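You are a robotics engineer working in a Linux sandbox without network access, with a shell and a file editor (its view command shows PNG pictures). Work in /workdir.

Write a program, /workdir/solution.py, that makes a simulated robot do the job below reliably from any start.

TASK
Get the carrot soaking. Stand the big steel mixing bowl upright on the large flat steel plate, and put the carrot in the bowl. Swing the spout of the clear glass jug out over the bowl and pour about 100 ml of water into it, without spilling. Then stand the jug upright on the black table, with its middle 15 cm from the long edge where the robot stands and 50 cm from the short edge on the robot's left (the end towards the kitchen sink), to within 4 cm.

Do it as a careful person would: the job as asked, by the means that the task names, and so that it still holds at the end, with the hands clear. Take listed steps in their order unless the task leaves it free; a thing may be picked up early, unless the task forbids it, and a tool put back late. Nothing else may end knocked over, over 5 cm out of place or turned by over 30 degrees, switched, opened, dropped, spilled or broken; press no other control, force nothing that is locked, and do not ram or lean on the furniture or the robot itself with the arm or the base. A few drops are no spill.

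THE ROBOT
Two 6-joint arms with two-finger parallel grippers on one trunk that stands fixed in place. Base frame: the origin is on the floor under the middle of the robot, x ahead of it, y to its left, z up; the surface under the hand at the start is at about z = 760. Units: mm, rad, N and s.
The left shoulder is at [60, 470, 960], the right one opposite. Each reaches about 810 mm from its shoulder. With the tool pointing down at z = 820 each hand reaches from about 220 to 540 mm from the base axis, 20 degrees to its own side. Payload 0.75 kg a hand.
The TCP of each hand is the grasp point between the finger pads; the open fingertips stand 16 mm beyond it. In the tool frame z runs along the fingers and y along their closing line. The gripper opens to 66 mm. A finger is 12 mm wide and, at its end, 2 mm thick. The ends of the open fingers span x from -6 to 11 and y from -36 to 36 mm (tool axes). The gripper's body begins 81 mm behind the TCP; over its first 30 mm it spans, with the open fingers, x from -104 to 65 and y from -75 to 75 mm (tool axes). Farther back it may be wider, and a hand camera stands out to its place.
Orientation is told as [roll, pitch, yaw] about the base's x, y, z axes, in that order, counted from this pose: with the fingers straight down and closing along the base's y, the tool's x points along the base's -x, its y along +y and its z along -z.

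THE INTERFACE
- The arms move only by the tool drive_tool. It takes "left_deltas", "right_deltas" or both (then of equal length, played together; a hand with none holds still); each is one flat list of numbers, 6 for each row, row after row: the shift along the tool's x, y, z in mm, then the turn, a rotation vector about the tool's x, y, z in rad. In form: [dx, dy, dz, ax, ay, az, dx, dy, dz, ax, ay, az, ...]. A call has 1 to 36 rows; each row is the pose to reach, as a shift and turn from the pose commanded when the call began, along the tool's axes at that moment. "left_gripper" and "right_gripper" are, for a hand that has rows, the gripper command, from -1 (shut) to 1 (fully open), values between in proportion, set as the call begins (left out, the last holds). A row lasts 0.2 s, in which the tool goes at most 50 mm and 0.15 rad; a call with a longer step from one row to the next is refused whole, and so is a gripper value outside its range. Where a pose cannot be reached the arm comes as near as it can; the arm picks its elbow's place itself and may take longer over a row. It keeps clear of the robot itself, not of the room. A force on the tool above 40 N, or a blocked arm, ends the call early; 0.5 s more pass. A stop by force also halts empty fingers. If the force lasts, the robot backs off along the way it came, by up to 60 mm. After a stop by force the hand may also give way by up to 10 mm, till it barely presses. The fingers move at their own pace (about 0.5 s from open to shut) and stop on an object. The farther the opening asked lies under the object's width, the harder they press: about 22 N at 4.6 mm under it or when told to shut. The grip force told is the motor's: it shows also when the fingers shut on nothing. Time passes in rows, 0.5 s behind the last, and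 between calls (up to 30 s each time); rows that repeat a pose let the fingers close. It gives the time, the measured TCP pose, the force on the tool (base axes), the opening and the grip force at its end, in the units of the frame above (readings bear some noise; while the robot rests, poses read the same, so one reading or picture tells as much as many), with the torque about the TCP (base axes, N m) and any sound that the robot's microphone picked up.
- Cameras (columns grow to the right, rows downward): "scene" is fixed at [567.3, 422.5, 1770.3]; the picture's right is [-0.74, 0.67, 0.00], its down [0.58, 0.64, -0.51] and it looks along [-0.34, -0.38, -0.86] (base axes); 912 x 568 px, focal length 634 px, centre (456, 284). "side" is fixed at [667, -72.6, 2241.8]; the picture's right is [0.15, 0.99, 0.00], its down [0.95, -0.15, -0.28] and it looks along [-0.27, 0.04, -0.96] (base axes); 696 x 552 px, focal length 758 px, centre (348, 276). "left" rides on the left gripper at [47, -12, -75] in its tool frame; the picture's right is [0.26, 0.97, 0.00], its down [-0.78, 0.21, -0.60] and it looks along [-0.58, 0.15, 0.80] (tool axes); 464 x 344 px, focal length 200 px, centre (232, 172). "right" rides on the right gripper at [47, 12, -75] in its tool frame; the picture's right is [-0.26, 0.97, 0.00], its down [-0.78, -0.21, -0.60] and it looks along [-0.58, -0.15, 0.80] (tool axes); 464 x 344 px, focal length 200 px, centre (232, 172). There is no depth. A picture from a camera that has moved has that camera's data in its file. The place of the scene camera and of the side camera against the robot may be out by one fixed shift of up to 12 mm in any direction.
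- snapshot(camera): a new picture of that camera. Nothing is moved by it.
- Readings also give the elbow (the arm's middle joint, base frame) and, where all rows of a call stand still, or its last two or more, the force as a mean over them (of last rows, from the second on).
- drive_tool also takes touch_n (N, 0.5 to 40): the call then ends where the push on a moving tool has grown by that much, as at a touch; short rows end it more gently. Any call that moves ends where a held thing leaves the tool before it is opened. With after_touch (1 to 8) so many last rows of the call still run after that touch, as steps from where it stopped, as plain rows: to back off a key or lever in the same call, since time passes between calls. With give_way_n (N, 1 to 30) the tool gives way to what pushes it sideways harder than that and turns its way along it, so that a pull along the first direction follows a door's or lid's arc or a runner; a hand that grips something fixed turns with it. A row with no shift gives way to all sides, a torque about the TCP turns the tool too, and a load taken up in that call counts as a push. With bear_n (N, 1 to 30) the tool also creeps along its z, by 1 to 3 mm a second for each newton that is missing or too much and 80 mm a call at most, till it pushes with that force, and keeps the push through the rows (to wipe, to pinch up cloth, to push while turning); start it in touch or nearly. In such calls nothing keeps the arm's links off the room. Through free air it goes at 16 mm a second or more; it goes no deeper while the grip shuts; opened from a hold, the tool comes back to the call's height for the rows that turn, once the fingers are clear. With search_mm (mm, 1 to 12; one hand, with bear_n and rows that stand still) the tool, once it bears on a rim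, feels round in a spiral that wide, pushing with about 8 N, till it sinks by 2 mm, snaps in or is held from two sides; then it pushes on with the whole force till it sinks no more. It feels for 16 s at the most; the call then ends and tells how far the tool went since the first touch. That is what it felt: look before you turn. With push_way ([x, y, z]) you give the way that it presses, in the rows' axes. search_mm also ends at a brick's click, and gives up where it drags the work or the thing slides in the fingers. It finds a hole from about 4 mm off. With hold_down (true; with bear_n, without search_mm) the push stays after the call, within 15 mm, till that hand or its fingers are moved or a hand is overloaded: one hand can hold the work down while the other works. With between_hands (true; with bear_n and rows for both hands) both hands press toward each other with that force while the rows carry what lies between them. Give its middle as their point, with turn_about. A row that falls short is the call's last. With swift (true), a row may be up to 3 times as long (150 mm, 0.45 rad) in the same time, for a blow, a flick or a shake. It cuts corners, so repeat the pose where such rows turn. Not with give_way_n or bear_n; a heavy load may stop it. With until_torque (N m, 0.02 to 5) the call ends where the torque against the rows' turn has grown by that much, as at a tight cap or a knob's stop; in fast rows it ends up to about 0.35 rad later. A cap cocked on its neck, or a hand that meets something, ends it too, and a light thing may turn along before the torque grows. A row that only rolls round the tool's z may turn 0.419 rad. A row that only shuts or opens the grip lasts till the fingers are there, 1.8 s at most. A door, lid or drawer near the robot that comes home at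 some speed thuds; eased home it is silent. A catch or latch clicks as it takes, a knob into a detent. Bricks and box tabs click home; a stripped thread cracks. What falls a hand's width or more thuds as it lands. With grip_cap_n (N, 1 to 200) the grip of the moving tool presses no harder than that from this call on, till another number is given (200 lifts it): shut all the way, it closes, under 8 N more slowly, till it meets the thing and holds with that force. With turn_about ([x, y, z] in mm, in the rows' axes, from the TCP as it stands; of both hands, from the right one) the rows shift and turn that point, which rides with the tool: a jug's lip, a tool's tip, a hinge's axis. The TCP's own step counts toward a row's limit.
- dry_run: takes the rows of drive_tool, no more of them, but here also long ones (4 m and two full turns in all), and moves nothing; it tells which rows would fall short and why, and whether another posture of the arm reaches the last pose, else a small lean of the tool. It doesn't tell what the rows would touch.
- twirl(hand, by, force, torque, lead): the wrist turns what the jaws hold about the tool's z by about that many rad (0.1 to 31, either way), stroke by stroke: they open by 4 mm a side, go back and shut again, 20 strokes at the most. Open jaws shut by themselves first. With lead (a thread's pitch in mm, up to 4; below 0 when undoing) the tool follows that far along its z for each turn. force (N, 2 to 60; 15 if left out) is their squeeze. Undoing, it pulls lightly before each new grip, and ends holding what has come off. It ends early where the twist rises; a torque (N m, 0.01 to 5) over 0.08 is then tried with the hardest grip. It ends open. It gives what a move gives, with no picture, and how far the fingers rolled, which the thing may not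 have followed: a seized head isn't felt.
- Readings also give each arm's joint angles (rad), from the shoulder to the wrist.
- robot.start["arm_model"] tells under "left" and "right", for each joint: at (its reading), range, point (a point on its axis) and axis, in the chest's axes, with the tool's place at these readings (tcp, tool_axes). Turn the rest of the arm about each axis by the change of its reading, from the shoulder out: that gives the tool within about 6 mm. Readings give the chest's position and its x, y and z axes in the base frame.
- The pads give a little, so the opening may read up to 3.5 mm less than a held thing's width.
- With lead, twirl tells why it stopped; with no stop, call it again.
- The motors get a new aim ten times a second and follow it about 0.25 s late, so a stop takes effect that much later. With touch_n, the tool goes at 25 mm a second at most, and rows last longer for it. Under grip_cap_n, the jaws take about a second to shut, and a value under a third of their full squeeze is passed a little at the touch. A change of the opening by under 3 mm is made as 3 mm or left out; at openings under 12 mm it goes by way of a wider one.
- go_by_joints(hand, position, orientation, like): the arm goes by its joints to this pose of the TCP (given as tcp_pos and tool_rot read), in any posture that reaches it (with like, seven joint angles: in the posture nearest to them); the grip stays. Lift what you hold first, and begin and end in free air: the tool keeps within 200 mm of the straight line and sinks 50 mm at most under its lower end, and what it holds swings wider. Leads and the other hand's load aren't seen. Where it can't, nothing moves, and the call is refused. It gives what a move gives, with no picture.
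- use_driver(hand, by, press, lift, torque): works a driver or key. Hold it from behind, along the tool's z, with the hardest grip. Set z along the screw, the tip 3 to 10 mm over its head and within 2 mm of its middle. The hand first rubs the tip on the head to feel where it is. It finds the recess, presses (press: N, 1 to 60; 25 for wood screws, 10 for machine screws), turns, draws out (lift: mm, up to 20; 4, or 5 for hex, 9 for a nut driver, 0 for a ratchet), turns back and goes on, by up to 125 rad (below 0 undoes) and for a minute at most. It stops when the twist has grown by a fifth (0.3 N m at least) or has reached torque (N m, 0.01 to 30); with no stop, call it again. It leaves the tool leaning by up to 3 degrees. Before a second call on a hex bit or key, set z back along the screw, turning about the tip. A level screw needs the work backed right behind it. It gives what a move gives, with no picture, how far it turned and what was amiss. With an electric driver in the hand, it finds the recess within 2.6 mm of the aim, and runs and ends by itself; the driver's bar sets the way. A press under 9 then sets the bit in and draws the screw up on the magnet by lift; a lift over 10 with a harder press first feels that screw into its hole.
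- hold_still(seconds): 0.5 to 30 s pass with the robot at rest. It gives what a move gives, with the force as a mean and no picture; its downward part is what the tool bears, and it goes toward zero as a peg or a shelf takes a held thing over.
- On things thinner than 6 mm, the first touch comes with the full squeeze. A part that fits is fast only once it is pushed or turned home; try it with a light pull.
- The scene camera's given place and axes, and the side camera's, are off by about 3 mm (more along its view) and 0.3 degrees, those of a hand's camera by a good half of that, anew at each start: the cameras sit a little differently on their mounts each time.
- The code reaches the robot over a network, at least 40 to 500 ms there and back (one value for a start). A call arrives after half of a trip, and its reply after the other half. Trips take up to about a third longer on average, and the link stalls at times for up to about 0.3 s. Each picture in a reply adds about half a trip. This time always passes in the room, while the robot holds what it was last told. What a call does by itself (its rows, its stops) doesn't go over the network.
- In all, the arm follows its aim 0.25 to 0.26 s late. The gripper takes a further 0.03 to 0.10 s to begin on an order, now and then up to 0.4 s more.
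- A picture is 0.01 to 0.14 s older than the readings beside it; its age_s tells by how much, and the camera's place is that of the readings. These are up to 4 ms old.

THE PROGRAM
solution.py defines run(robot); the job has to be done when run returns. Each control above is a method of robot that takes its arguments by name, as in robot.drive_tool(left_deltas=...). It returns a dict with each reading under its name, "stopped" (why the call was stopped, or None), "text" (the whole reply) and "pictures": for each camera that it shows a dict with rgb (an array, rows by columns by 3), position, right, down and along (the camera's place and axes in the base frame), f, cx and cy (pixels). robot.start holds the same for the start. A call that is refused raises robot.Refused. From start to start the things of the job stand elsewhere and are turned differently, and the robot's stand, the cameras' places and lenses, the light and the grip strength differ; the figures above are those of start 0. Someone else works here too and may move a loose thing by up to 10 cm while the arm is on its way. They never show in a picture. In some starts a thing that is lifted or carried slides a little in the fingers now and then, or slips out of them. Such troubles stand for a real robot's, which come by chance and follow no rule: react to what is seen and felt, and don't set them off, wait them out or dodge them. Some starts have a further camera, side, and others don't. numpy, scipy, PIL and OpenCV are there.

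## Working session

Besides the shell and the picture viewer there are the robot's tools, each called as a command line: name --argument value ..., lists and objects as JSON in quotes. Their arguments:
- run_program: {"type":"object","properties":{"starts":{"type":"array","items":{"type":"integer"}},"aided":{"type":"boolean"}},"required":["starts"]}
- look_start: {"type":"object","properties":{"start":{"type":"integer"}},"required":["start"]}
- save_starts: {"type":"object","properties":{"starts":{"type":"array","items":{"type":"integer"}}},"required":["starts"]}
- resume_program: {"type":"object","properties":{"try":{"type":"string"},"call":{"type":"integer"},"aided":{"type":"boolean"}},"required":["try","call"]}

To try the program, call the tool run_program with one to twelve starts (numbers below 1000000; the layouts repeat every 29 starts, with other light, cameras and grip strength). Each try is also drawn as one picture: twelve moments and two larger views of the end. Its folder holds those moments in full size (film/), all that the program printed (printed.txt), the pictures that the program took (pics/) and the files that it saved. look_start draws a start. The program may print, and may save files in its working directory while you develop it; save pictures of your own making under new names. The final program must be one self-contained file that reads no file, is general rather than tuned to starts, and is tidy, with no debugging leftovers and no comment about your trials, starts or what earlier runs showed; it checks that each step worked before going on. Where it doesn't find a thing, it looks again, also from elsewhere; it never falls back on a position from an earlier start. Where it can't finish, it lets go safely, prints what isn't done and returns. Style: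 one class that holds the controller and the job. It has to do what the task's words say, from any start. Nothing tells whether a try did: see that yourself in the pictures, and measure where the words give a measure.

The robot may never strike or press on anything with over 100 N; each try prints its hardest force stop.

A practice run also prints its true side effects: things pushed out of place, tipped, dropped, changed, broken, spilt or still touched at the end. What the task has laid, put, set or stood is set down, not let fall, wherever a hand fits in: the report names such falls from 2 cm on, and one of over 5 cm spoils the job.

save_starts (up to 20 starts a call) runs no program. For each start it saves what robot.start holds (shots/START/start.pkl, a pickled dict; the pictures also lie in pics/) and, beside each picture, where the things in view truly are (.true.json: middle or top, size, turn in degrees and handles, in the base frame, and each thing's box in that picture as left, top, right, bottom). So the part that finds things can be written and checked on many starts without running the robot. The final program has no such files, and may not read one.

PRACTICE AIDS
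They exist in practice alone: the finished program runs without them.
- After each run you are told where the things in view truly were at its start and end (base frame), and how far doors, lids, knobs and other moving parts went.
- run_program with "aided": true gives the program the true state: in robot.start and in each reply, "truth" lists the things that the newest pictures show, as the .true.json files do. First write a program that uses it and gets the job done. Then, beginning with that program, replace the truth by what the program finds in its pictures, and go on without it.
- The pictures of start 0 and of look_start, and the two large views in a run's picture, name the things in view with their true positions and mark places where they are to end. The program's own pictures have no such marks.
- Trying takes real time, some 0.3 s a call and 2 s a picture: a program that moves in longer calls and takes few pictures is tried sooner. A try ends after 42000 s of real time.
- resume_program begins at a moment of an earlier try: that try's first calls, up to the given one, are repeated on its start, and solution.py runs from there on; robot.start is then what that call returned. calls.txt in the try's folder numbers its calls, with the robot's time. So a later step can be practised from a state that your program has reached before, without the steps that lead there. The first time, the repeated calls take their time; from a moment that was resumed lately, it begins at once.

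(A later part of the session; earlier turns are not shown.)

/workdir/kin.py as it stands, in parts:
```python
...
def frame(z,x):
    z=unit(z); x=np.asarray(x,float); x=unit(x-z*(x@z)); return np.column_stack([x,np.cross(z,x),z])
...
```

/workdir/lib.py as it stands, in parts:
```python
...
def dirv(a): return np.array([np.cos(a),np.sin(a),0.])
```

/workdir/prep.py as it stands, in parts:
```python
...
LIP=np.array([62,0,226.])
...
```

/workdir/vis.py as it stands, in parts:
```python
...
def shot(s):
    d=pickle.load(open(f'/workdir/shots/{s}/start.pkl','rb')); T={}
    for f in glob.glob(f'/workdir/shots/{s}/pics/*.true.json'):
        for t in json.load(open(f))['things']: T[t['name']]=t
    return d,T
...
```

```bash
cd /workdir && cat vis.py fit.py prep.py showlog.py mont.py solution.py
```

```text
import numpy as np,cv2,pickle,json,glob
def proj(pic,P):
    d=np.asarray(P,float)-pic['position']; z=d@pic['along']
    return np.stack([pic['cx']+pic['f']*(d@pic['right'])/z,pic['cy']+pic['f']*(d@pic['down'])/z],-1)
def ray(pic,uv):
    uv=np.asarray(uv,float)
    return pic['along']+((uv[...,0:1]-pic['cx'])*pic['right']+(uv[...,1:2]-pic['cy'])*pic['down'])/pic['f']
def onz(pic,uv,z):
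    r=ray(pic,uv); return pic['position']+r*((z-pic['position'][2])/r[...,2:3])
def shot(s):
    d=pickle.load(open(f'/workdir/shots/{s}/start.pkl','rb')); T={}
    for f in glob.glob(f'/workdir/shots/{s}/pics/*.true.json'):
        for t in json.load(open(f))['things']: T[t['name']]=t
    return d,T
def planeview(pic,o,ex,ey,xr,yr,res=1.):
    X,Y=np.meshgrid(np.arange(xr[0],xr[1],res),np.arange(yr[1],yr[0],-res))
    uv=proj(pic,np.asarray(o)+X[...,None]*np.asarray(ex)+Y[...,None]*np.asarray(ey)).astype(np.float32)-0.5
    return cv2.remap(pic['rgb'],uv[...,0],uv[...,1],cv2.INTER_CUBIC)
import numpy as np,cv2
from scipy.ndimage import map_coordinates
from vis import *; from kin import *
def gray(pic,s=0.7):
    k=('g',s)
    if k not in pic: pic[k]=cv2.GaussianBlur(pic['rgb'].astype(np.float32).mean(2),(0,0),s)
    return pic[k]
OFF=0.5
def samp(img,uv):
    return map_coordinates(img,[uv[...,1]-OFF,uv[...,0]-OFF],order=1,mode='nearest')
def inside(pic,uv,m=2):
    h,w=pic['rgb'].shape[:2]; return (uv[...,0]>m)&(uv[...,0]<w-m)&(uv[...,1]>m)&(uv[...,1]<h-m)
def circle(r,z,n=72):
    a=np.arange(n)*2*np.pi/n
    return np.c_[r*np.cos(a),r*np.sin(a),np.full(n,z)],np.c_[-np.sin(a),np.cos(a),0*a]
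def normals(pic,P,T):
    uv=proj(pic,P); t=proj(pic,P+T)-uv; t/=np.linalg.norm(t,axis=-1,keepdims=True)+1e-9
    return uv,np.stack([t[...,1],-t[...,0]],-1)
def ridge_score(pic,P,T,w):
    uv,n=normals(pic,P,T); g=gray(pic); d=np.maximum(w*pic['f']/((P-pic['position'])@pic['along']),1.6)[...,None]
    v=samp(g,uv)-np.maximum(samp(g,uv+n*d),samp(g,uv-n*d))
    return np.tanh(v/25)*inside(pic,uv)
RP,RT=[np.vstack(x) for x in zip(circle(47.7,186.5),circle(47.8,197.3))]
from scipy.interpolate import CubicSpline
HANDLE=np.array([(-52,197),(-70,199),(-89,190),(-103,172),(-109,150),(-107,125),(-99,100),(-84,77),(-64,58)],float)
def handle_pts(n=40,H=None):
    H=HANDLE if H is None else H
    cs=CubicSpline(np.linspace(0,1,len(H)),H); u=np.linspace(0,1,n); p=cs(u); t=cs(u,1); t/=np.linalg.norm(t,axis=1)[:,None]
    return np.c_[p[:,0],0*u,p[:,1]],np.c_[t[:,0],0*u,t[:,1]]
def draw(pic,sets,sc=2):
    im=cv2.resize(pic['rgb'][:,:,::-1].copy(),None,fx=sc,fy=sc,interpolation=cv2.INTER_CUBIC)
    for P,col in sets:
        P=P[(P-pic['position'])@pic['along']>5]
        for u,v in proj(pic,P): 
            if abs(u)<5000 and abs(v)<5000: cv2.circle(im,(int((u+0.5-OFF)*sc*16-8),int((v+0.5-OFF)*sc*16-8)),16,col,-1,cv2.LINE_AA,4)
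    return im
def ring_fit(pic,o,R,span=30,sig_t=20,sig_r=0.06):
    """jug pose from rings: coarse shift, then 5 dof"""
    c=o+R@[0,0,192]; P0=RP-[0,0,192]
    v=unit(c-pic['position']); e1=unit(np.cross(v,[1,0.3,0])); e2=np.cross(v,e1)
    g=np.arange(-span,span+1,2.); S=np.array([a*e1+b*e2+k*v for a in g for b in g for k in(-12,-6,0,6,12)])
    sc=ridge_score(pic,(P0[::3]@R.T+c)[None]+S[:,None],RT[::3]@R.T,4.5).mean(1)
    c=c+S[np.argmax(sc)]
    from scipy.optimize import minimize
    def f(p):
        Rn=rv([p[3]/50,p[4]/50,0])@R; P=P0@Rn.T+c+p[:3]
        uv,n=normals(pic,P,RT@Rn.T); gg=gray(pic,1.0); d=np.maximum(4.5*pic['f']/((P-pic['position'])@pic['along']),1.6)[...,None]
        v=samp(gg,uv)-0.5*(samp(gg,uv+n*d)+samp(gg,uv-n*d))
        return -(np.tanh(v/80)*inside(pic,uv)).mean()
    best=None
    for a in [(0,0),(3,0),(-3,0),(0,3),(0,-3)]:
        p0=np.array([0,0,0,*a],float)
        r=minimize(f,p0,method='Nelder-Mead',options=dict(initial_simplex=p0+np.vstack([np.zeros(5),2*np.eye(5)]),xatol=0.03,fatol=1e-4))
        if best is None or r.fun<best.fun: best=r
    p=best.x; Rn=rv([p[3]/50,p[4]/50,0])@R
    return c+p[:3]-Rn@[0,0,192],Rn,-best.fun
from lib import *; from fit import *
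def prep(c):
    h='right'; B=np.array(c.truth('mixing bowl')['centre']); B[2]=760; P=np.array(c.truth('steel plate')['centre']); P[2]=760
    def grasp(C,a,lean=np.radians(20)):
        u=dirv(a); z=-np.cos(lean)*Z-np.sin(lean)*u
        return C+u*123+Z*120+z*18,YZ(-u,z)
    a0=np.radians(-120); G,R=grasp(B,a0)
    pre=G-R[:,2]*60
    c.via(h,[(pre+Z*60,R),(pre,R)]); c.err(h,pre,R); c.snap(h,'bowl pre')
    c.move(h,G,R,step=10); c.err(h,G,R); c.snap(h,'bowl at')
    c.grip(h,-1); c.err(h,G,R); print(tr(c,'mixing'))
    c.move('left',[300,470,1150],DOWN)
    c.move(h,G+Z*70,R,step=8); c.err(h,G+Z*70,R); print(tr(c,'mixing')); c.snap(h,'bowl up')
    G2,R2=grasp(P,np.radians(-120))
    c.move(h,G2+Z*70,R2,step=15); c.err(h,G2+Z*70,R2); print(tr(c,'mixing')); c.snap(h,'bowl over')
    for dz in (30,20,10,5,0,-5):
        c.move(h,G2+Z*dz,R2,step=5); c.err(h,G2+Z*dz,R2,dz); print(tr(c,'mixing'))
    c.grip(h,0.5); p,R=c.pose(h); c.via(h,[(p-R[:,2]*70,R),(p-R[:,2]*70+Z*80,R)],step=12); print(tr(c,'mixing'))
    t=c.truth('carrot'); ex=dirv(np.radians(t['yaw'])); C=np.array(t['centre']); print(t)
    R=frame(-Z,ex if ex[1]>0 else -ex)
    c.move(h,C+Z*250,R,grip=1); c.snap(h,'carrot'); c.move(h,C+Z*100,R); c.snap(h,'carrot')
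    c.move(h,C+Z*6,R,step=10); c.err(h,C+Z*6,R); c.snap(h,'carrot'); c.grip(h,-1); c.err(h,C+Z*6,R); print(tr(c,'carrot'))
    c.move(h,C+Z*220,R,step=15); print(tr(c,'carrot')); c.snap(h,'carrot up')
    R2=frame(-Z+0.2*dirv(np.radians(60)),dirv(np.radians(150)))
    c.move(h,P+Z*236-40*dirv(np.radians(60)),R2); c.snap(h,'over');
    for z in (100,70,60,50,40):
        c.move(h,P+Z*z,R2,step=10); c.err(h,P+Z*z,R2,z); print(tr(c,'carrot'))
    c.grip(h,0.5); print(tr(c,'carrot')); c.move(h,P+Z*236-40*dirv(np.radians(60)),R2); c.snap(h,'after'); print(tr(c,'carrot'),tr(c,'mixing'))
    c.move(h,[300,-200,1100],DOWN); c.snap('scene')
LIP=np.array([62,0,226.])
def look_at(h,campos,target,up_tool_x):
    # tool pose that puts hand camera at campos looking at target
    pc,Rc=CAM[h]; Rc=Rot.from_matrix(Rc).as_matrix()
    al=unit(np.array(target,float)-campos); dn=-np.asarray(up_tool_x,float); dn=unit(dn-al*(dn@al)); Rw=np.column_stack([np.cross(dn,al),dn,al])
    R=Rw@Rc.T; return campos-R@pc,R
def jug_grasp(c,gam=26,zg=178,h='left'):
    o,ex=jugframe(c.truth('jug')); RJ=np.column_stack([ex,np.cross(Z,ex),Z]); sh=c.arm[h].pt[1]
    rad=unit((sh-o)*[1,1,0]); D=np.arctan2(np.cross(rad,ex)[2],rad@ex)
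    best=None
    for sg in(1,-1):
        g=np.radians(gam)*sg; u=np.array([-np.cos(g),np.sin(g),0]); t=np.array([-np.sin(g),-np.cos(g),0])*sg
        Rg=frame(-Z,-t); G=47*u+zg*Z
        q0=c.q(h); q0[5]=0; q,e=c.arm[h].ik(o+RJ@G+Z*100,RJ@Rg,q0)
        if best is None or abs(q[5])+e<best[0]: best=(abs(q[5])+e,G,Rg)
    _,G,Rg=best; R=RJ@Rg
    look=o+Z*300+R[:,0]*30
    c.move(h,look,R,grip=1); pic=c.snap(h,'look'); o2,R2,sc=ring_fit(pic,o,RJ); d=o2+R2@[0,0,192]-o-[0,0,192]; print('corr',d,sc)
    Gw=o+d*0.7+RJ@G
    c.move(h,Gw+Z*70,R,grip=0.0); c.snap(h,'pre'); c.move(h,Gw,R,step=10); c.err(h,Gw,R); c.snap(h,'at'); print(tr(c,'jug'))
    c.grip(h,-1,n=6); c.err(h,Gw,R);c.snap(h,'shut'); print(tr(c,'jug'))
    return G,Rg,Gw,R
def pour_pose(B,d,th,G,Rg,zmin=935,off=0):
    RJ=rv(np.cross(Z,d)*th)@np.column_stack([d,np.cross(Z,d),Z])
    low=min((RJ@(np.array(p)-LIP))[2] for p in[(50,0,0),(62,0,60),(62,0,226)])
    lip=B*[1,1,0]+Z*(zmin-low)+d*(off+max(0,np.radians(65)-th)*130)
    return lip+RJ@(G-LIP),RJ@Rg
def pour_pose(B,d,th,G,Rg,zmin=925,off=0):
    def at(th):
        RJ=rv(np.cross(Z,d)*th)@np.column_stack([d,np.cross(Z,d),Z])
        low=min((RJ@(np.array(p)-LIP))[2] for p in[(50,0,0),(62,0,60),(62,0,226)])
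        lip=B*[1,1,0]+Z*(zmin-low)+d*off
        return lip+RJ@(G-LIP),RJ@Rg
    p,R=at(th); t0=np.radians(72)
    if th<t0:
        p1,R1=at(t0); w=p1-200*R1[:,2]; p[:2]=(w+200*R[:,2])[:2]
    return p,R
import sys,pickle,cv2,glob,numpy as np
from mont import mont
def rundir(a):
    return glob.glob(f'/workdir/runs/{int(a):03d}_*')[0]
def load(a): return pickle.load(open(rundir(a)+'/log.pkl','rb'))
if __name__=='__main__':
    L=load(sys.argv[1]); cols=int(sys.argv[2]); sc=float(sys.argv[3])
    idx=[int(x) for x in sys.argv[4:]] or range(len(L))
    ims=[]
    for k in idx:
        i=L[k]['pic']['rgb'][:,:,::-1].copy(); i=cv2.resize(i,None,fx=sc,fy=sc,interpolation=cv2.INTER_CUBIC if sc>1 else cv2.INTER_AREA)
        cv2.putText(i,f"{k} {L[k]['tag']}",(5,18),0,0.6,(0,255,255),2); ims.append(i)
    cv2.imwrite('/workdir/v/m.png',mont(ims,cols))
import sys,pickle,numpy as np,cv2
def mont(ims,cols,scale=1):
    h=max(i.shape[0] for i in ims);w=max(i.shape[1] for i in ims)
    rows=(len(ims)+cols-1)//cols
    M=np.zeros((rows*h,cols*w,3),np.uint8)
    for k,i in enumerate(ims): M[k//cols*h:k//cols*h+i.shape[0],k%cols*w:k%cols*w+i.shape[1]]=i
    if scale!=1: M=cv2.resize(M,None,fx=scale,fy=scale,interpolation=cv2.INTER_AREA if scale<1 else cv2.INTER_CUBIC)
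    return M
if __name__=='__main__':
    cam=sys.argv[1]; ss=[int(x) for x in sys.argv[4:]]
    ims=[]
    for s in ss:
        i=pickle.load(open(f'shots/{s}/start.pkl','rb'))['pictures'][cam]['rgb'][:,:,::-1].copy()
        cv2.putText(i,str(s),(5,25),0,0.9,(0,255,255),2); ims.append(i)
    cv2.imwrite('v/m.png',mont(ims,int(sys.argv[2]),float(sys.argv[3])))
import sys,os; sys.path.insert(0,'/workdir')
from prep import *
def run(robot):
    c=C2(robot); h='left'; c.snap('scene'); c.upd(robot.hold_still(seconds=0.5))
    B=np.array(c.truth('mixing bowl')['centre']); B[2]=764
    G,Rg,Gw,R=jug_grasp(c)
    def rel(tag):
        p,Rr=c.pose(h); t=c.truth('jug'); print(tag,np.round(Rr.T@(t['centre']-p)),'tilt',t['tilt'],'tool %.1f'%np.degrees(np.arccos(-Rr[2,2])),'w',c.st[h+'_gripper_width'],np.round(c.q(h)[3:],2),[l for l in c.st['text'].split('\n') if not l.startswith(('left','right','chest','time'))])
    rel('shut'); c.move(h,Gw+Z*160,R,step=10); rel('up'); c.snap(h,'up')
    d=unit((c.arm[h].pt[1]-B)*[1,1,0])
    c.via(h,[pour_pose(B,d,np.radians(t),G,Rg) for t in range(0,31,10)],step=15,astep=0.06); rel(30)
    c.via(h,[pour_pose(B,d,np.radians(t),G,Rg) for t in range(35,66,5)],step=15,astep=0.06); rel(65)
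    u=dirv(np.radians(-138)); p,Rr=look_at('right',B+u*215+Z*260,B+u*(-150),u); print(p,Rr[:,2])
    c.move('right',p+u*60+Z*40,Rr,grip=1); c.move('right',p,Rr); c.snap('right','65');c.snap('scene','65');c.snap('left','65')
    for t in range(68,100,2):
        c.via(h,[pour_pose(B,d,np.radians(t),G,Rg)],astep=0.01); rel(t); c.snap('right',str(t)); c.upd(robot.hold_still(seconds=3)); rel(t); c.snap('right',str(t)+'b')
        if t%4==0: c.snap('scene',str(t));c.snap('left',str(t))
    c.save()
```

View /workdir/start0/pics/000_scene.png

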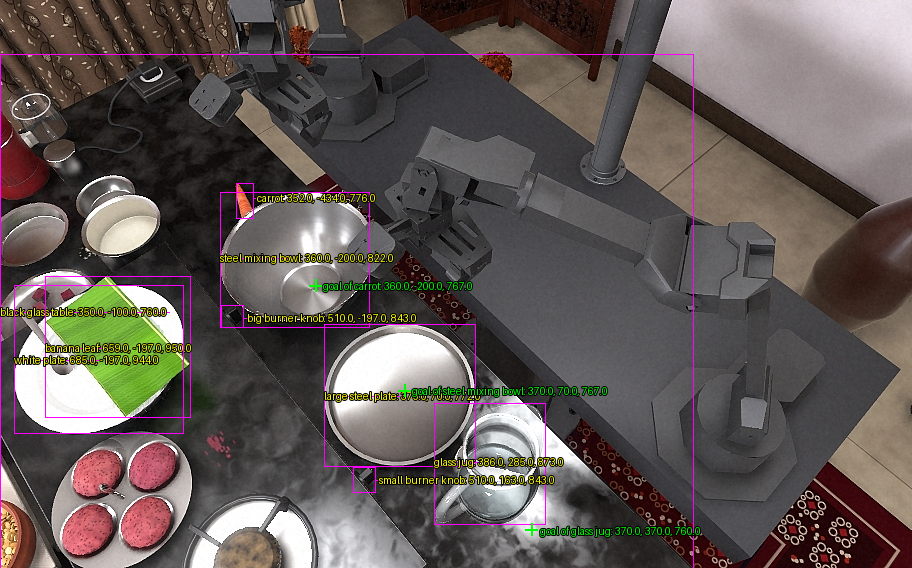

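```bash
cd /workdir && python3 -c "
import pickle,numpy as np
from vis import *
d,T=shot(0)
for h in ('left','right'):
    m=d['arm_model'][h]
    print(h)
    for k,v in m.items(): print(k,np.round(np.array(v),3).tolist())
for s in range(29):
    d,T=shot(s)
    o=[]
    for n in ('jug','mixing','steel plate','carrot'):
        t=[v for k,v in T.items() if n in k]
        if t: t=t[0]; o.append('%s (%4.0f,%4.0f) %4.0f'%(n[:5],t['centre'][0],t['centre'][1],t['yaw']))
    st=[v for k,v in T.items() if 'stove' in k]
    print(s,' | '.join(o), [np.round(x['centre'][:2]).tolist() for x in st][:1])
print(list(T))
"; ls runs
```

```text
left
at [1.059, 0.343, 0.0, 1.0, 0.002, 1.812, 1.057]
range [[-3.054, 3.054], [-1.815, 1.222], [0.0, 0.0], [0.035, 3.107], [-3.054, 3.054], [-1.833, 2.199], [-3.054, 3.054]]
point [[60.0, 470.0, -48.1], [60.0, 470.0, 0.0], [60.0, 470.0, 0.0], [136.9, 333.2, 262.5], [232.3, 163.3, 307.7], [280.0, 78.4, 330.3], [279.2, 79.5, 225.6]]
axis [[0.0, 0.0, -1.0], [0.872, 0.49, 0.0], [0.0, 0.0, 0.0], [0.872, 0.49, 0.0], [-0.477, 0.849, -0.226], [0.872, 0.49, -0.002], [0.008, -0.01, 1.0]]
003_start0
004_start1
005_start1
005_start117
005_start30
005_start59
005_start88
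006_start1
007_start0
007_start8
008_start0
009_start0
010_start0Traceback (most recent call last):
    return bound(*args, **kwds)
numpy._core._exceptions._UFuncOutputCastingError: Cannot cast ufunc 'multiply' output from dtype('float64') to dtype('bool') with casting rule 'same_kind'

During handling of the above exception, another exception occurred:

Traceback (most recent call last):
  File "<string>", line 8, in <module>
    for k,v in m.items(): print(k,np.round(np.array(v),3).tolist())
                                  ~~~~~~~~^^^^^^^^^^^^^^^
numpy._core._exceptions._UFuncOutputCastingError: Cannot cast ufunc 'multiply' output from dtype('float64') to dtype('bool') with casting rule 'same_kind'
```

```bash
cd /workdir && python3 -c "
import pickle,numpy as np
from vis import *
d,T=shot(0)
for h in ('left','right'):
    m=d['arm_model'][h]
    print(h,m)
for s in range(29):
    d,T=shot(s)
    o=[]
    for n in ('jug','mixing','steel plate','carrot'):
        t=[v for k,v in T.items() if n in k]
        if t: t=t[0]; o.append('%s (%4.0f,%4.0f) %4.0f'%(n[:5],t['centre'][0],t['centre'][1],t['yaw']))
    st=[v for k,v in T.items() if 'table' in k]
    print(s,' | '.join(o), [np.round(x['centre'][:2]).tolist() for x in st][:1])
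print(list(T))
"
```

```text
left {'at': [1.05889, 0.34296, 0.0, 0.9999, 0.00157, 1.81165, 1.05697], 'range': [[-3.05433, 3.05433], [-1.81514, 1.22173], [0.0, 0.0], [0.03491, 3.10669], [-3.05433, 3.05433], [-1.8326, 2.19911], [-3.05433, 3.05433]], 'point': [[60.0, 470.0, -48.1], [60.0, 470.0, 0.0], [60.0, 470.0, 0.0], [136.9, 333.2, 262.5], [232.3, 163.3, 307.7], [280.0, 78.4, 330.3], [279.2, 79.5, 225.6]], 'axis': [[0.0, 0.0, -1.0], [0.8718, 0.4899, 0.0], [0.0, 0.0, 0.0], [0.8718, 0.4899, 0.0], [-0.4772, 0.8493, -0.226], [0.872, 0.4895, -0.0016], [0.0077, -0.0105, 0.9999]], 'slides': [False, False, False, False, False, False, False], 'tcp': [278.6, 80.5, 130.6], 'tool_axes': [[-1.0, 0.0015, 0.007], [0.0016, 0.9999, 0.0105], [-0.0069, 0.0105, -0.9999]]}
right {'at': [0.8608, 0.04189, 0.0, 1.27898, 0.00122, 1.82771, 0.8587], 'range': [[-3.05433, 3.05433], [-1.81514, 1.22173], [0.0, 0.0], [0.03491, 3.10669], [-3.05433, 3.05433], [-1.8326, 2.19911], [-3.05433, 3.05433]], 'point': [[60.0, -470.0, -48.0], [60.0, -470.0, 0.0], [60.0, -470.0, 0.0], [107.0, -415.4, 297.2], [233.3, -268.4, 346.7], [296.5, -194.9, 371.5], [295.9, -195.4, 266.7]], 'axis': [[0.0, 0.0, 1.0], [-0.7583, 0.6519, 0.0], [0.0, 0.0, 0.0], [-0.7583, 0.6519, 0.0], [0.6316, 0.7347, 0.2474], [-0.7585, 0.6517, 0.0012], [-0.0054, -0.0045, -1.0]], 'slides': [False, False, False, False, False, False, False], 'tcp': [295.5, -195.8, 171.7], 'tool_axes': [[-1.0, -0.0015, 0.0046], [-0.0015, 1.0, -0.0045], [-0.0046, -0.0045, -1.0]]}Traceback (most recent call last):
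  File "<string>", line 15, in <module>
    print(s,' | '.join(o), [np.round(x['centre'][:2]).tolist() for x in st][:1])
                                     ~^^^^^^^^^^
KeyError: 'centre'
```

```bash
cd /workdir && python3 -c "
import pickle,numpy as np
from vis import *
for s in range(29):
    d,T=shot(s)
    o=[]
    for n in ('jug','mixing','steel plate','carrot'):
        t=[v for k,v in T.items() if n in k]
        if t: t=t[0]; o.append('%s (%4.0f,%4.0f) %4.0f'%(n[:5],t['centre'][0],t['centre'][1],t['yaw']))
    st=[v for k,v in T.items() if 'table' in k]
    print(s,' | '.join(o), [np.round(x['top'][:2]).tolist() for x in st][:1])
for k,v in T.items(): print(v)
"
```

```text
0 jug ( 386, 285) -180 | mixin ( 360,-200)   90 | steel ( 370,  70)   90 | carro ( 352,-434)   73 [[350.0, -100.0]]
1 jug ( 297, 310)  179 | mixin ( 360,-200)   90 | steel ( 331,  76)    4 | carro ( 334,-441)  -91 [[350.0, -100.0]]
2 jug ( 290, 224)   -3 | mixin ( 360,-250)   90 | steel ( 370,  20)   90 | carro ( 378,-468)  165 [[350.0, -150.0]]
3 jug ( 436, 285) -180 | mixin ( 410,-200)   90 | steel ( 420,  70)   90 | carro ( 441,-410)   33 [[400.0, -100.0]]
4 jug ( 302, 338)  -79 | mixin ( 360,-223)    4 | steel ( 390,  79)  -83 | carro ( 280,-470)   -1 [[350.0, -100.0]]
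5 jug ( 386, 285) -180 | mixin ( 360,-200)   90 | steel ( 337,  77)  -88 | carro ( 263,-440)  123 [[350.0, -100.0]]
6 jug ( 290, 398)    8 | mixin ( 323,-169)   84 | steel ( 363, 176)  178 | carro ( 338,-375) -158 [[350.0, 0.0]]
7 jug ( 386, 385) -180 | mixin ( 358,-111)    2 | steel ( 331, 180)   91 | carro ( 291,-393)  108 [[350.0, 0.0]]
8 jug ( 386, 285) -180 | mixin ( 360,-200)   90 | steel ( 370,  70)   90 | carro ( 323,-427)   83 [[350.0, -100.0]]
9 jug ( 386, 285) -180 | mixin ( 360,-200)   90 | steel ( 370,  70)   90 | carro ( 332,-466)  -83 [[350.0, -100.0]]
10 jug ( 386, 285) -180 | mixin ( 360,-200)   90 | steel ( 370,  70)   90 | carro ( 365,-512)  -48 [[350.0, -100.0]]
11 jug ( 386, 285) -180 | mixin ( 360,-200)   90 | steel ( 354,  76)   92 | carro ( 295,-403)   17 [[350.0, -100.0]]
12 jug ( 386, 285) -180 | mixin ( 357,-208)   91 | steel ( 370,  70)   90 | carro ( 282,-433)   50 [[350.0, -100.0]]
13 jug ( 386, 385) -180 | mixin ( 352,-129)   84 | steel ( 370, 170)   90 | carro ( 415,-381)  -84 [[350.0, 0.0]]
14 jug ( 386, 285) -180 | mixin ( 360,-233)    4 | steel ( 370,  70)   90 | carro ( 311,-478)  126 [[350.0, -100.0]]
15 jug ( 386, 285) -180 | mixin ( 360,-200)   90 | steel ( 370,  70)   90 | carro ( 328,-442)   45 [[350.0, -100.0]]
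16 jug ( 386, 335) -180 | mixin ( 360,-150)   90 | steel ( 370, 120)   90 | carro ( 352,-364)   44 [[350.0, -50.0]]
17 jug ( 346, 357)  -81 | mixin ( 360,-150)   90 | steel ( 370, 120)   90 | carro ( 371,-408)  -77 [[350.0, -50.0]]
18 jug ( 386, 235) -180 | mixin ( 362,-259)  -88 | steel ( 393,  24)  174 | carro ( 304,-465)  161 [[350.0, -150.0]]
19 jug ( 386, 235) -180 | mixin ( 317,-272)    2 | steel ( 374,  25)   94 | carro ( 366,-491)  134 [[350.0, -150.0]]
20 jug ( 386, 285) -180 | mixin ( 348,-209)  174 | steel ( 413,  84)   -2 | carro ( 293,-449)  -41 [[350.0, -100.0]]
21 jug ( 386, 285) -180 | mixin ( 347,-229)  -78 | steel ( 370,  70)   90 | carro ( 379,-455)   14 [[350.0, -100.0]]
22 jug ( 386, 285) -180 | mixin ( 360,-200)   90 | steel ( 370,  70)   90 | carro ( 354,-472) -138 [[350.0, -100.0]]
23 jug ( 386, 285) -180 | mixin ( 360,-200)   90 | steel ( 370,  70)   90 | carro ( 294,-426)  122 [[350.0, -100.0]]
24 jug ( 317, 282)  -86 | mixin ( 320,-269)  180 | steel ( 399,  35) -175 | carro ( 341,-497)  -10 [[350.0, -150.0]]
25 jug ( 307, 384)  -83 | mixin ( 330,-173)   78 | steel ( 370, 120)   90 | carro ( 390,-432)  171 [[350.0, -50.0]]
26 jug ( 303, 348)    2 | mixin ( 339,-152)   89 | steel ( 370, 120)   90 | carro ( 285,-337)  176 [[350.0, -50.0]]
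27 jug ( 341, 331)  101 | mixin ( 410,-200)   90 | steel ( 420,  70)   90 | carro ( 378,-489) -113 [[400.0, -100.0]]
28 jug ( 291, 320)  -96 | mixin ( 346,-279)  -93 | steel ( 355,   1)   88 | carro ( 306,-539)   -1 [[350.0, -150.0]]
{'name': 'steel mixing bowl', 'centre': [346.0, -279.0, 822.0], 'size': [260.0, 256.0, 125.0], 'yaw': -93.0, 'tilt': 0, 'foot_top_z': [760.0, 885.0], 'box': [0, 0, 77, 118]}
{'name': 'large steel plate', 'centre': [355.0, 1.0, 772.0], 'size': [250.0, 246.0, 24.0], 'yaw': 88.0, 'tilt': 0, 'foot_top_z': [760.0, 784.0], 'box': [120, 0, 265, 145]}
{'name': 'carrot', 'centre': [306.0, -539.0, 776.0], 'size': [167.0, 33.0, 32.0], 'yaw': -1.0, 'tilt': 0, 'foot_top_z': [760.0, 792.0]}
{'name': 'glass jug', 'centre': [291.0, 320.0, 873.0], 'size': [179.0, 124.0, 226.0], 'yaw': -96.0, 'tilt': 0, 'foot_top_z': [760.0, 986.0], 'box': [325, 49, 464, 180]}
{'name': 'black glass table', 'top': [350.0, -150.0, 760.0], 'size': [1220.0, 230.0], 'yaw': 90.0, 'box': [47, 0, 464, 299]}
{'name': 'small burner knob', 'centre': [510.0, 113.0, 843.0], 'handles': [[501.0, 113.0, 843.0]], 'moves': 'turns', 'axis': [-1.0, 0.0, 0.0], 'pivot': [520.0, 113.0, 843.0], 'now': 0.0, 'shut_open': [0.0, 160.0], 'box': [225, 169, 244, 191]}
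{'name': 'big burner knob', 'centre': [510.0, -247.0, 843.0], 'handles': [[501.0, -247.0, 843.0]], 'moves': 'turns', 'axis': [-1.0, 0.0, 0.0], 'pivot': [520.0, -247.0, 843.0], 'now': 0.0, 'shut_open': [0.0, 160.0]}
{'name': 'banana leaf', 'centre': [659.0, -247.0, 950.0], 'corners': [[598.0, -145.0, 959.0], [616.0, -358.0, 958.0], [721.0, -349.0, 954.0], [702.0, -136.0, 955.0]], 'top_z': 959.0, 'own_corners': [[721.0, -349.0, 954.0], [702.0, -136.0, 955.0], [598.0, -145.0, 959.0], [616.0, -358.0, 958.0]], 'lies_open': 1.0, 'box': [0, 230, 97, 267]}
{'name': 'white plate', 'centre': [685.0, -247.0, 944.0], 'size': [230.0, 230.0, 22.0], 'yaw': 90.0, 'tilt': 0, 'foot_top_z': [933.0, 955.0], 'box': [0, 219, 99, 280]}
```

```bash
cd /workdir && cat > t7.py <<'E'
from prep import *
d0,T=shot(0); A=Arm(d0,'left')
def graspJ(sg,flip,gam=26,zg=182,lean=5):
    g=np.radians(gam); u=np.array([-np.cos(g),sg*np.sin(g),0]); t=np.array([-np.sin(g),-sg*np.cos(g),0])  # t: toward handle
    l=np.radians(lean); z=-Z*np.cos(l)-u*np.sin(l)
    return 44.5*u+zg*Z,frame(z,-t*flip)
def jugpose(B,d,th,beta,off=-30,clear=18):
    R0=np.column_stack([d,np.cross(Z,d),Z])@Rz(beta)
    RJ=rv(np.cross(Z,d)*th)@R0
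    prof=np.array([(50,0),(58,30),(62,70),(56,115),(50,140),(45,168),(50,220)])
    a=np.arange(24)*np.pi/12; zz=np.arange(0,221,10.); rr=np.interp(zz,prof[:,1],prof[:,0])
    P=np.array([(r*np.cos(x),r*np.sin(x),z) for r,z in zip(rr,zz) for x in a])
    lip=B*[1,1,0]+d*off; W=lip+(P-LIP)@RJ.T; rad=np.hypot(*(W-B)[:,:2].T)
    need=np.where(rad<150,889+clear,889+clear-(rad-150)*1.5)-W[:,2]
    lip[2]=max(need.max(),889+clear)
    return lip-RJ@LIP,RJ
def path(B,d,sg,G,Rg,beta,ths):
    out=[]; t0=np.radians(72)
    o,RJ=jugpose(B,d,t0,beta); w=o+RJ@(G-200*Rg[:,2])
    for th in ths:
        o,RJ=jugpose(B,d,th,beta)
        if th<t0:
            k=np.clip((t0-th)/np.radians(40),0,1)
            w1=o+RJ@(G-200*Rg[:,2]); sh=(w-w1)*[1,1,0]*0.6
            o=o+sh
        out.append((o+RJ@G,RJ@Rg))
    return out
if __name__=='__main__':
  for B in [(370,70),(355,1),(420,70),(331,180),(363,176)]:
    B=np.array([*B,764.])
    for az in (70,90,):
      for sg in(1,-1):
        for flip in(1,-1):
            G,Rg=graspJ(sg,flip); beta=sg*np.radians(18)
            P=path(B,dirv(np.radians(az)),sg,G,Rg,beta,np.radians(np.arange(0,96,5)))
            best=None
            for q5 in(-2,0,2):
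                q,e=A.ik(*P[0],[0.8,0.3,1,0,1.8,q5])
                if best is None or e<best[1]-0.5: best=q,e
            q,e=best; Q=[];E=[];W=[]
            for p,R in P:
                q,e=A.ik(p,R,q); Q.append(q);E.append(e);W.append(np.linalg.norm(p-200*R[:,2]-A.pt[1]))
            Q=np.array(Q)
            print(B[:2],az,sg,flip,'err %.0f'%max(E),'W %.0f-%.0f'%(min(W),max(W)),np.round(Q[0],2),np.round(Q[17],2),'min q4 %.2f'%Q[:,4].min(),np.round(P[17][0]),np.round(P[17][1][:,0],2))
E
python3 t7.py
```

```text
[370.  70.] 70 1 1 err 30 W 462-618 [ 0.92  0.64  0.54 -0.08  1.98  0.4 ] [ 0.69  0.52  1.54  1.58  1.18 -0.61] min q4 1.07 [ 354.  -12. 1014.] [-0.93  0.35 -0.14]
[370.  70.] 70 1 -1 err 455 W 462-618 [ 0.92  0.85  0.12 -0.1   2.2  -2.77] [ 0.69  1.22  0.03  1.37  1.91 -1.17] min q4 1.85 [ 354.  -12. 1014.] [ 0.93 -0.35  0.14]
[370.  70.] 70 -1 1 err 122 W 442-604 [ 0.94  0.67  0.45 -0.07  2.07 -2.44] [ 0.71  0.47  1.64  1.59  1.19 -3.05] min q4 1.07 [ 329.   -3. 1014.] [ 0.93 -0.33 -0.14]
[370.  70.] 70 -1 -1 err 0 W 442-604 [ 0.94  0.67  0.45 -0.07  2.08  0.7 ] [ 0.71  0.47  1.64  1.59  1.19 -0.37] min q4 1.07 [ 329.   -3. 1014.] [-0.93  0.33  0.14]
[370.  70.] 90 1 1 err 524 W 419-617 [ 0.91  0.64  0.55 -0.07  2.    0.74] [0.8  1.22 0.03 0.99 2.2  2.29] min q4 1.94 [ 383.  -13. 1014.] [-0.99  0.01 -0.14]
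[370.  70.] 90 1 -1 err 210 W 419-617 [ 0.91  0.65  0.53 -0.07  2.01 -2.4 ] [ 0.73  0.42  1.72  1.85  0.86 -3.05] min q4 0.72 [ 383.  -13. 1014.] [ 0.99 -0.01  0.14]
[370.  70.] 90 -1 1 err 527 W 403-607 [ 0.94  0.76  0.28 -0.05  2.18 -2.09] [ 1.06  1.22  0.03  0.52  2.2  -0.35] min q4 2.12 [ 357.  -13. 1014.] [ 0.99  0.01 -0.14]
[370.  70.] 90 -1 -1 err 526 W 403-607 [ 0.94  0.77  0.26 -0.05  2.19  1.05] [1.05 1.22 0.03 0.54 2.2  2.8 ] min q4 2.12 [ 357.  -13. 1014.] [-0.99 -0.01  0.14]
[355.   1.] 70 1 1 err 412 W 496-659 [ 1.01  0.73  0.43 -0.07  2.    0.5 ] [0.82 1.22 0.03 1.19 1.91 1.77] min q4 1.63 [ 339.  -81. 1014.] [-0.93  0.35 -0.14]
[355.   1.] 70 1 -1 err 412 W 496-659 [ 1.01  0.73  0.43 -0.07  2.   -2.64] [ 0.82  1.22  0.03  1.19  1.91 -1.37] min q4 1.63 [ 339.  -81. 1014.] [ 0.93 -0.35  0.14]
[355.   1.] 70 -1 1 err 434 W 477-645 [ 1.04  0.72  0.43 -0.06  2.01 -2.34] [ 0.84  1.22  0.03  1.24  1.95 -0.97] min q4 1.73 [ 314.  -72. 1014.] [ 0.93 -0.33 -0.14]
[355.   1.] 70 -1 -1 err 433 W 477-645 [ 1.04  0.72  0.43 -0.06  2.01  0.8 ] [0.84 1.22 0.03 1.24 1.95 2.17] min q4 1.73 [ 314.  -72. 1014.] [-0.93  0.33  0.14]
[355.   1.] 90 1 1 err 477 W 456-658 [ 1.    0.73  0.43 -0.05  2.    0.84] [0.89 1.22 0.03 0.86 2.2  2.01] min q4 1.62 [ 368.  -82. 1014.] [-0.99  0.01 -0.14]
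[355.   1.] 90 1 -1 err 207 W 456-658 [ 1.    0.73  0.43 -0.06  2.   -2.3 ] [ 0.86  0.53  1.53  1.87  0.73 -3.05] min q4 0.62 [ 368.  -82. 1014.] [ 0.99 -0.01  0.14]
[355.   1.] 90 -1 1 err 159 W 442-648 [ 1.04  0.72  0.43 -0.03  2.01 -1.98] [ 0.9   0.49  1.59  1.92  0.73 -3.05] min q4 0.61 [ 342.  -82. 1014.] [ 0.99  0.01 -0.14]
[355.   1.] 90 -1 -1 err 43 W 442-648 [ 1.04  0.72  0.43 -0.03  2.01  1.16] [ 0.9   0.49  1.6   1.92  0.73 -0.45] min q4 0.61 [ 342.  -82. 1014.] [-0.99 -0.01  0.14]
[420.  70.] 70 1 1 err 33 W 503-646 [ 0.85  0.63  0.59 -0.08  1.87  0.33] [ 0.63  0.65  1.32  1.52  1.24 -0.5 ] min q4 1.17 [ 404.  -12. 1014.] [-0.93  0.35 -0.14]
[420.  70.] 70 1 -1 err 146 W 503-646 [ 0.85  0.72  0.43 -0.08  2.   -2.81] [ 0.63  0.65  1.32  1.52  1.24 -3.05] min q4 1.17 [ 404.  -12. 1014.] [ 0.93 -0.35  0.14]
[420.  70.] 70 -1 1 err 429 W 482-630 [ 0.87  0.7   0.43 -0.07  2.02 -2.52] [ 0.64  1.22  0.03  1.39  1.85 -1.06] min q4 1.76 [ 379.   -3. 1014.] [ 0.93 -0.33 -0.14]
[420.  70.] 70 -1 -1 err 25 W 482-630 [ 0.87  0.7   0.43 -0.07  2.02  0.63] [ 0.64  0.58  1.44  1.53  1.25 -0.28] min q4 1.16 [ 379.   -3. 1014.] [-0.93  0.33  0.14]
[420.  70.] 90 1 1 err 39 W 459-645 [ 0.84  0.72  0.43 -0.07  2.01  0.67] [ 0.66  0.53  1.53  1.74  0.9  -0.63] min q4 0.81 [ 433.  -13. 1014.] [-0.99  0.01 -0.14]
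[420.  70.] 90 1 -1 err 187 W 459-645 [ 0.84  0.72  0.43 -0.07  2.01 -2.47] [ 0.66  0.53  1.53  1.74  0.9  -3.05] min q4 0.81 [ 433.  -13. 1014.] [ 0.99 -0.01  0.14]
[420.  70.] 90 -1 1 err 463 W 442-633 [ 0.87  0.71  0.43 -0.05  2.02 -2.16] [ 0.69  1.22  0.03  1.15  2.14 -0.8 ] min q4 1.77 [ 407.  -13. 1014.] [ 0.99  0.01 -0.14]
[420.  70.] 90 -1 -1 err 463 W 442-633 [ 0.87  0.71  0.43 -0.05  2.02  0.99] [0.69 1.22 0.03 1.15 2.14 2.34] min q4 1.77 [ 407.  -13. 1014.] [-0.99 -0.01  0.14]
[331. 180.] 70 1 1 err 0 W 371-531 [ 0.83  0.19  1.23 -0.08  1.75  0.33] [ 0.53  0.26  1.98  1.55  1.31 -0.79] min q4 1.13 [ 315.   98. 1014.] [-0.93  0.35 -0.14]
[331. 180.] 70 1 -1 err 202 W 371-531 [ 0.83  0.19  1.23 -0.08  1.75 -2.81] [ 0.53  0.26  1.98  1.55  1.31 -3.05] min q4 1.13 [ 315.   98. 1014.] [ 0.93 -0.35  0.14]
[331. 180.] 70 -1 1 err 153 W 350-517 [ 0.86  0.12  1.32 -0.07  1.75 -2.5 ] [ 0.54  0.21  2.06  1.55  1.32 -3.05] min q4 1.13 [ 290.  107. 1014.] [ 0.93 -0.33 -0.14]
[331. 180.] 70 -1 -1 err 0 W 350-517 [ 0.86  0.12  1.32 -0.07  1.75  0.64] [ 0.54  0.21  2.06  1.55  1.32 -0.54] min q4 1.13 [ 290.  107. 1014.] [-0.93  0.33  0.14]
[331. 180.] 90 1 1 err 0 W 326-530 [ 0.82  0.19  1.23 -0.07  1.78  0.67] [ 0.56  0.16  2.13  1.83  1.03 -0.89] min q4 0.80 [ 344.   97. 1014.] [-0.99  0.01 -0.14]
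[331. 180.] 90 1 -1 err 230 W 326-530 [ 0.82  0.19  1.23 -0.07  1.78 -2.48] [ 0.56  0.16  2.13  1.83  1.03 -3.05] min q4 0.80 [ 344.   97. 1014.] [ 0.99 -0.01  0.14]
[331. 180.] 90 -1 1 err 180 W 308-519 [ 0.86  0.14  1.3  -0.05  1.77 -2.15] [ 0.59  0.11  2.2   1.85  1.03 -3.05] min q4 0.79 [ 318.   97. 1014.] [ 0.99  0.01 -0.14]
[331. 180.] 90 -1 -1 err 0 W 308-519 [ 0.86  0.14  1.3  -0.05  1.78  0.99] [ 0.59  0.12  2.2   1.85  1.03 -0.63] min q4 0.79 [ 318.   97. 1014.] [-0.99 -0.01  0.14]
[363. 176.] 70 1 1 err 0 W 401-551 [ 0.78  0.29  1.09 -0.09  1.79  0.28] [ 0.5   0.34  1.85  1.52  1.34 -0.74] min q4 1.18 [ 347.   94. 1014.] [-0.93  0.35 -0.14]
[363. 176.] 70 1 -1 err 191 W 401-551 [ 0.78  0.29  1.09 -0.09  1.79 -2.86] [ 0.5   0.34  1.85  1.52  1.34 -3.05] min q4 1.18 [ 347.   94. 1014.] [ 0.93 -0.35  0.14]
[363. 176.] 70 -1 1 err 143 W 380-536 [ 0.81  0.21  1.2  -0.07  1.78 -2.56] [ 0.5   0.29  1.94  1.52  1.35 -3.05] min q4 1.18 [ 322.  103. 1014.] [ 0.93 -0.33 -0.14]
[363. 176.] 70 -1 -1 err 0 W 380-536 [ 0.81  0.21  1.2  -0.07  1.78  0.58] [ 0.5   0.29  1.94  1.52  1.35 -0.5 ] min q4 1.18 [ 322.  103. 1014.] [-0.93  0.33  0.14]
[363. 176.] 90 1 1 err 0 W 356-549 [ 0.77  0.29  1.08 -0.07  1.82  0.62] [ 0.52  0.24  2.01  1.78  1.05 -0.83] min q4 0.85 [ 376.   93. 1014.] [-0.99  0.01 -0.14]
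[363. 176.] 90 1 -1 err 218 W 356-549 [ 0.77  0.29  1.08 -0.07  1.82 -2.53] [ 0.52  0.24  2.01  1.78  1.05 -3.05] min q4 0.85 [ 376.   93. 1014.] [ 0.99 -0.01  0.14]
[363. 176.] 90 -1 1 err 169 W 337-538 [ 0.81  0.23  1.17 -0.05  1.81 -2.21] [ 0.55  0.19  2.09  1.8   1.05 -3.05] min q4 0.84 [ 350.   93. 1014.] [ 0.99  0.01 -0.14]
[363. 176.] 90 -1 -1 err 0 W 337-538 [ 0.81  0.23  1.17 -0.05  1.81  0.94] [ 0.55  0.19  2.09  1.8   1.05 -0.58] min q4 0.84 [ 350.   93. 1014.] [-0.99 -0.01  0.14]
```

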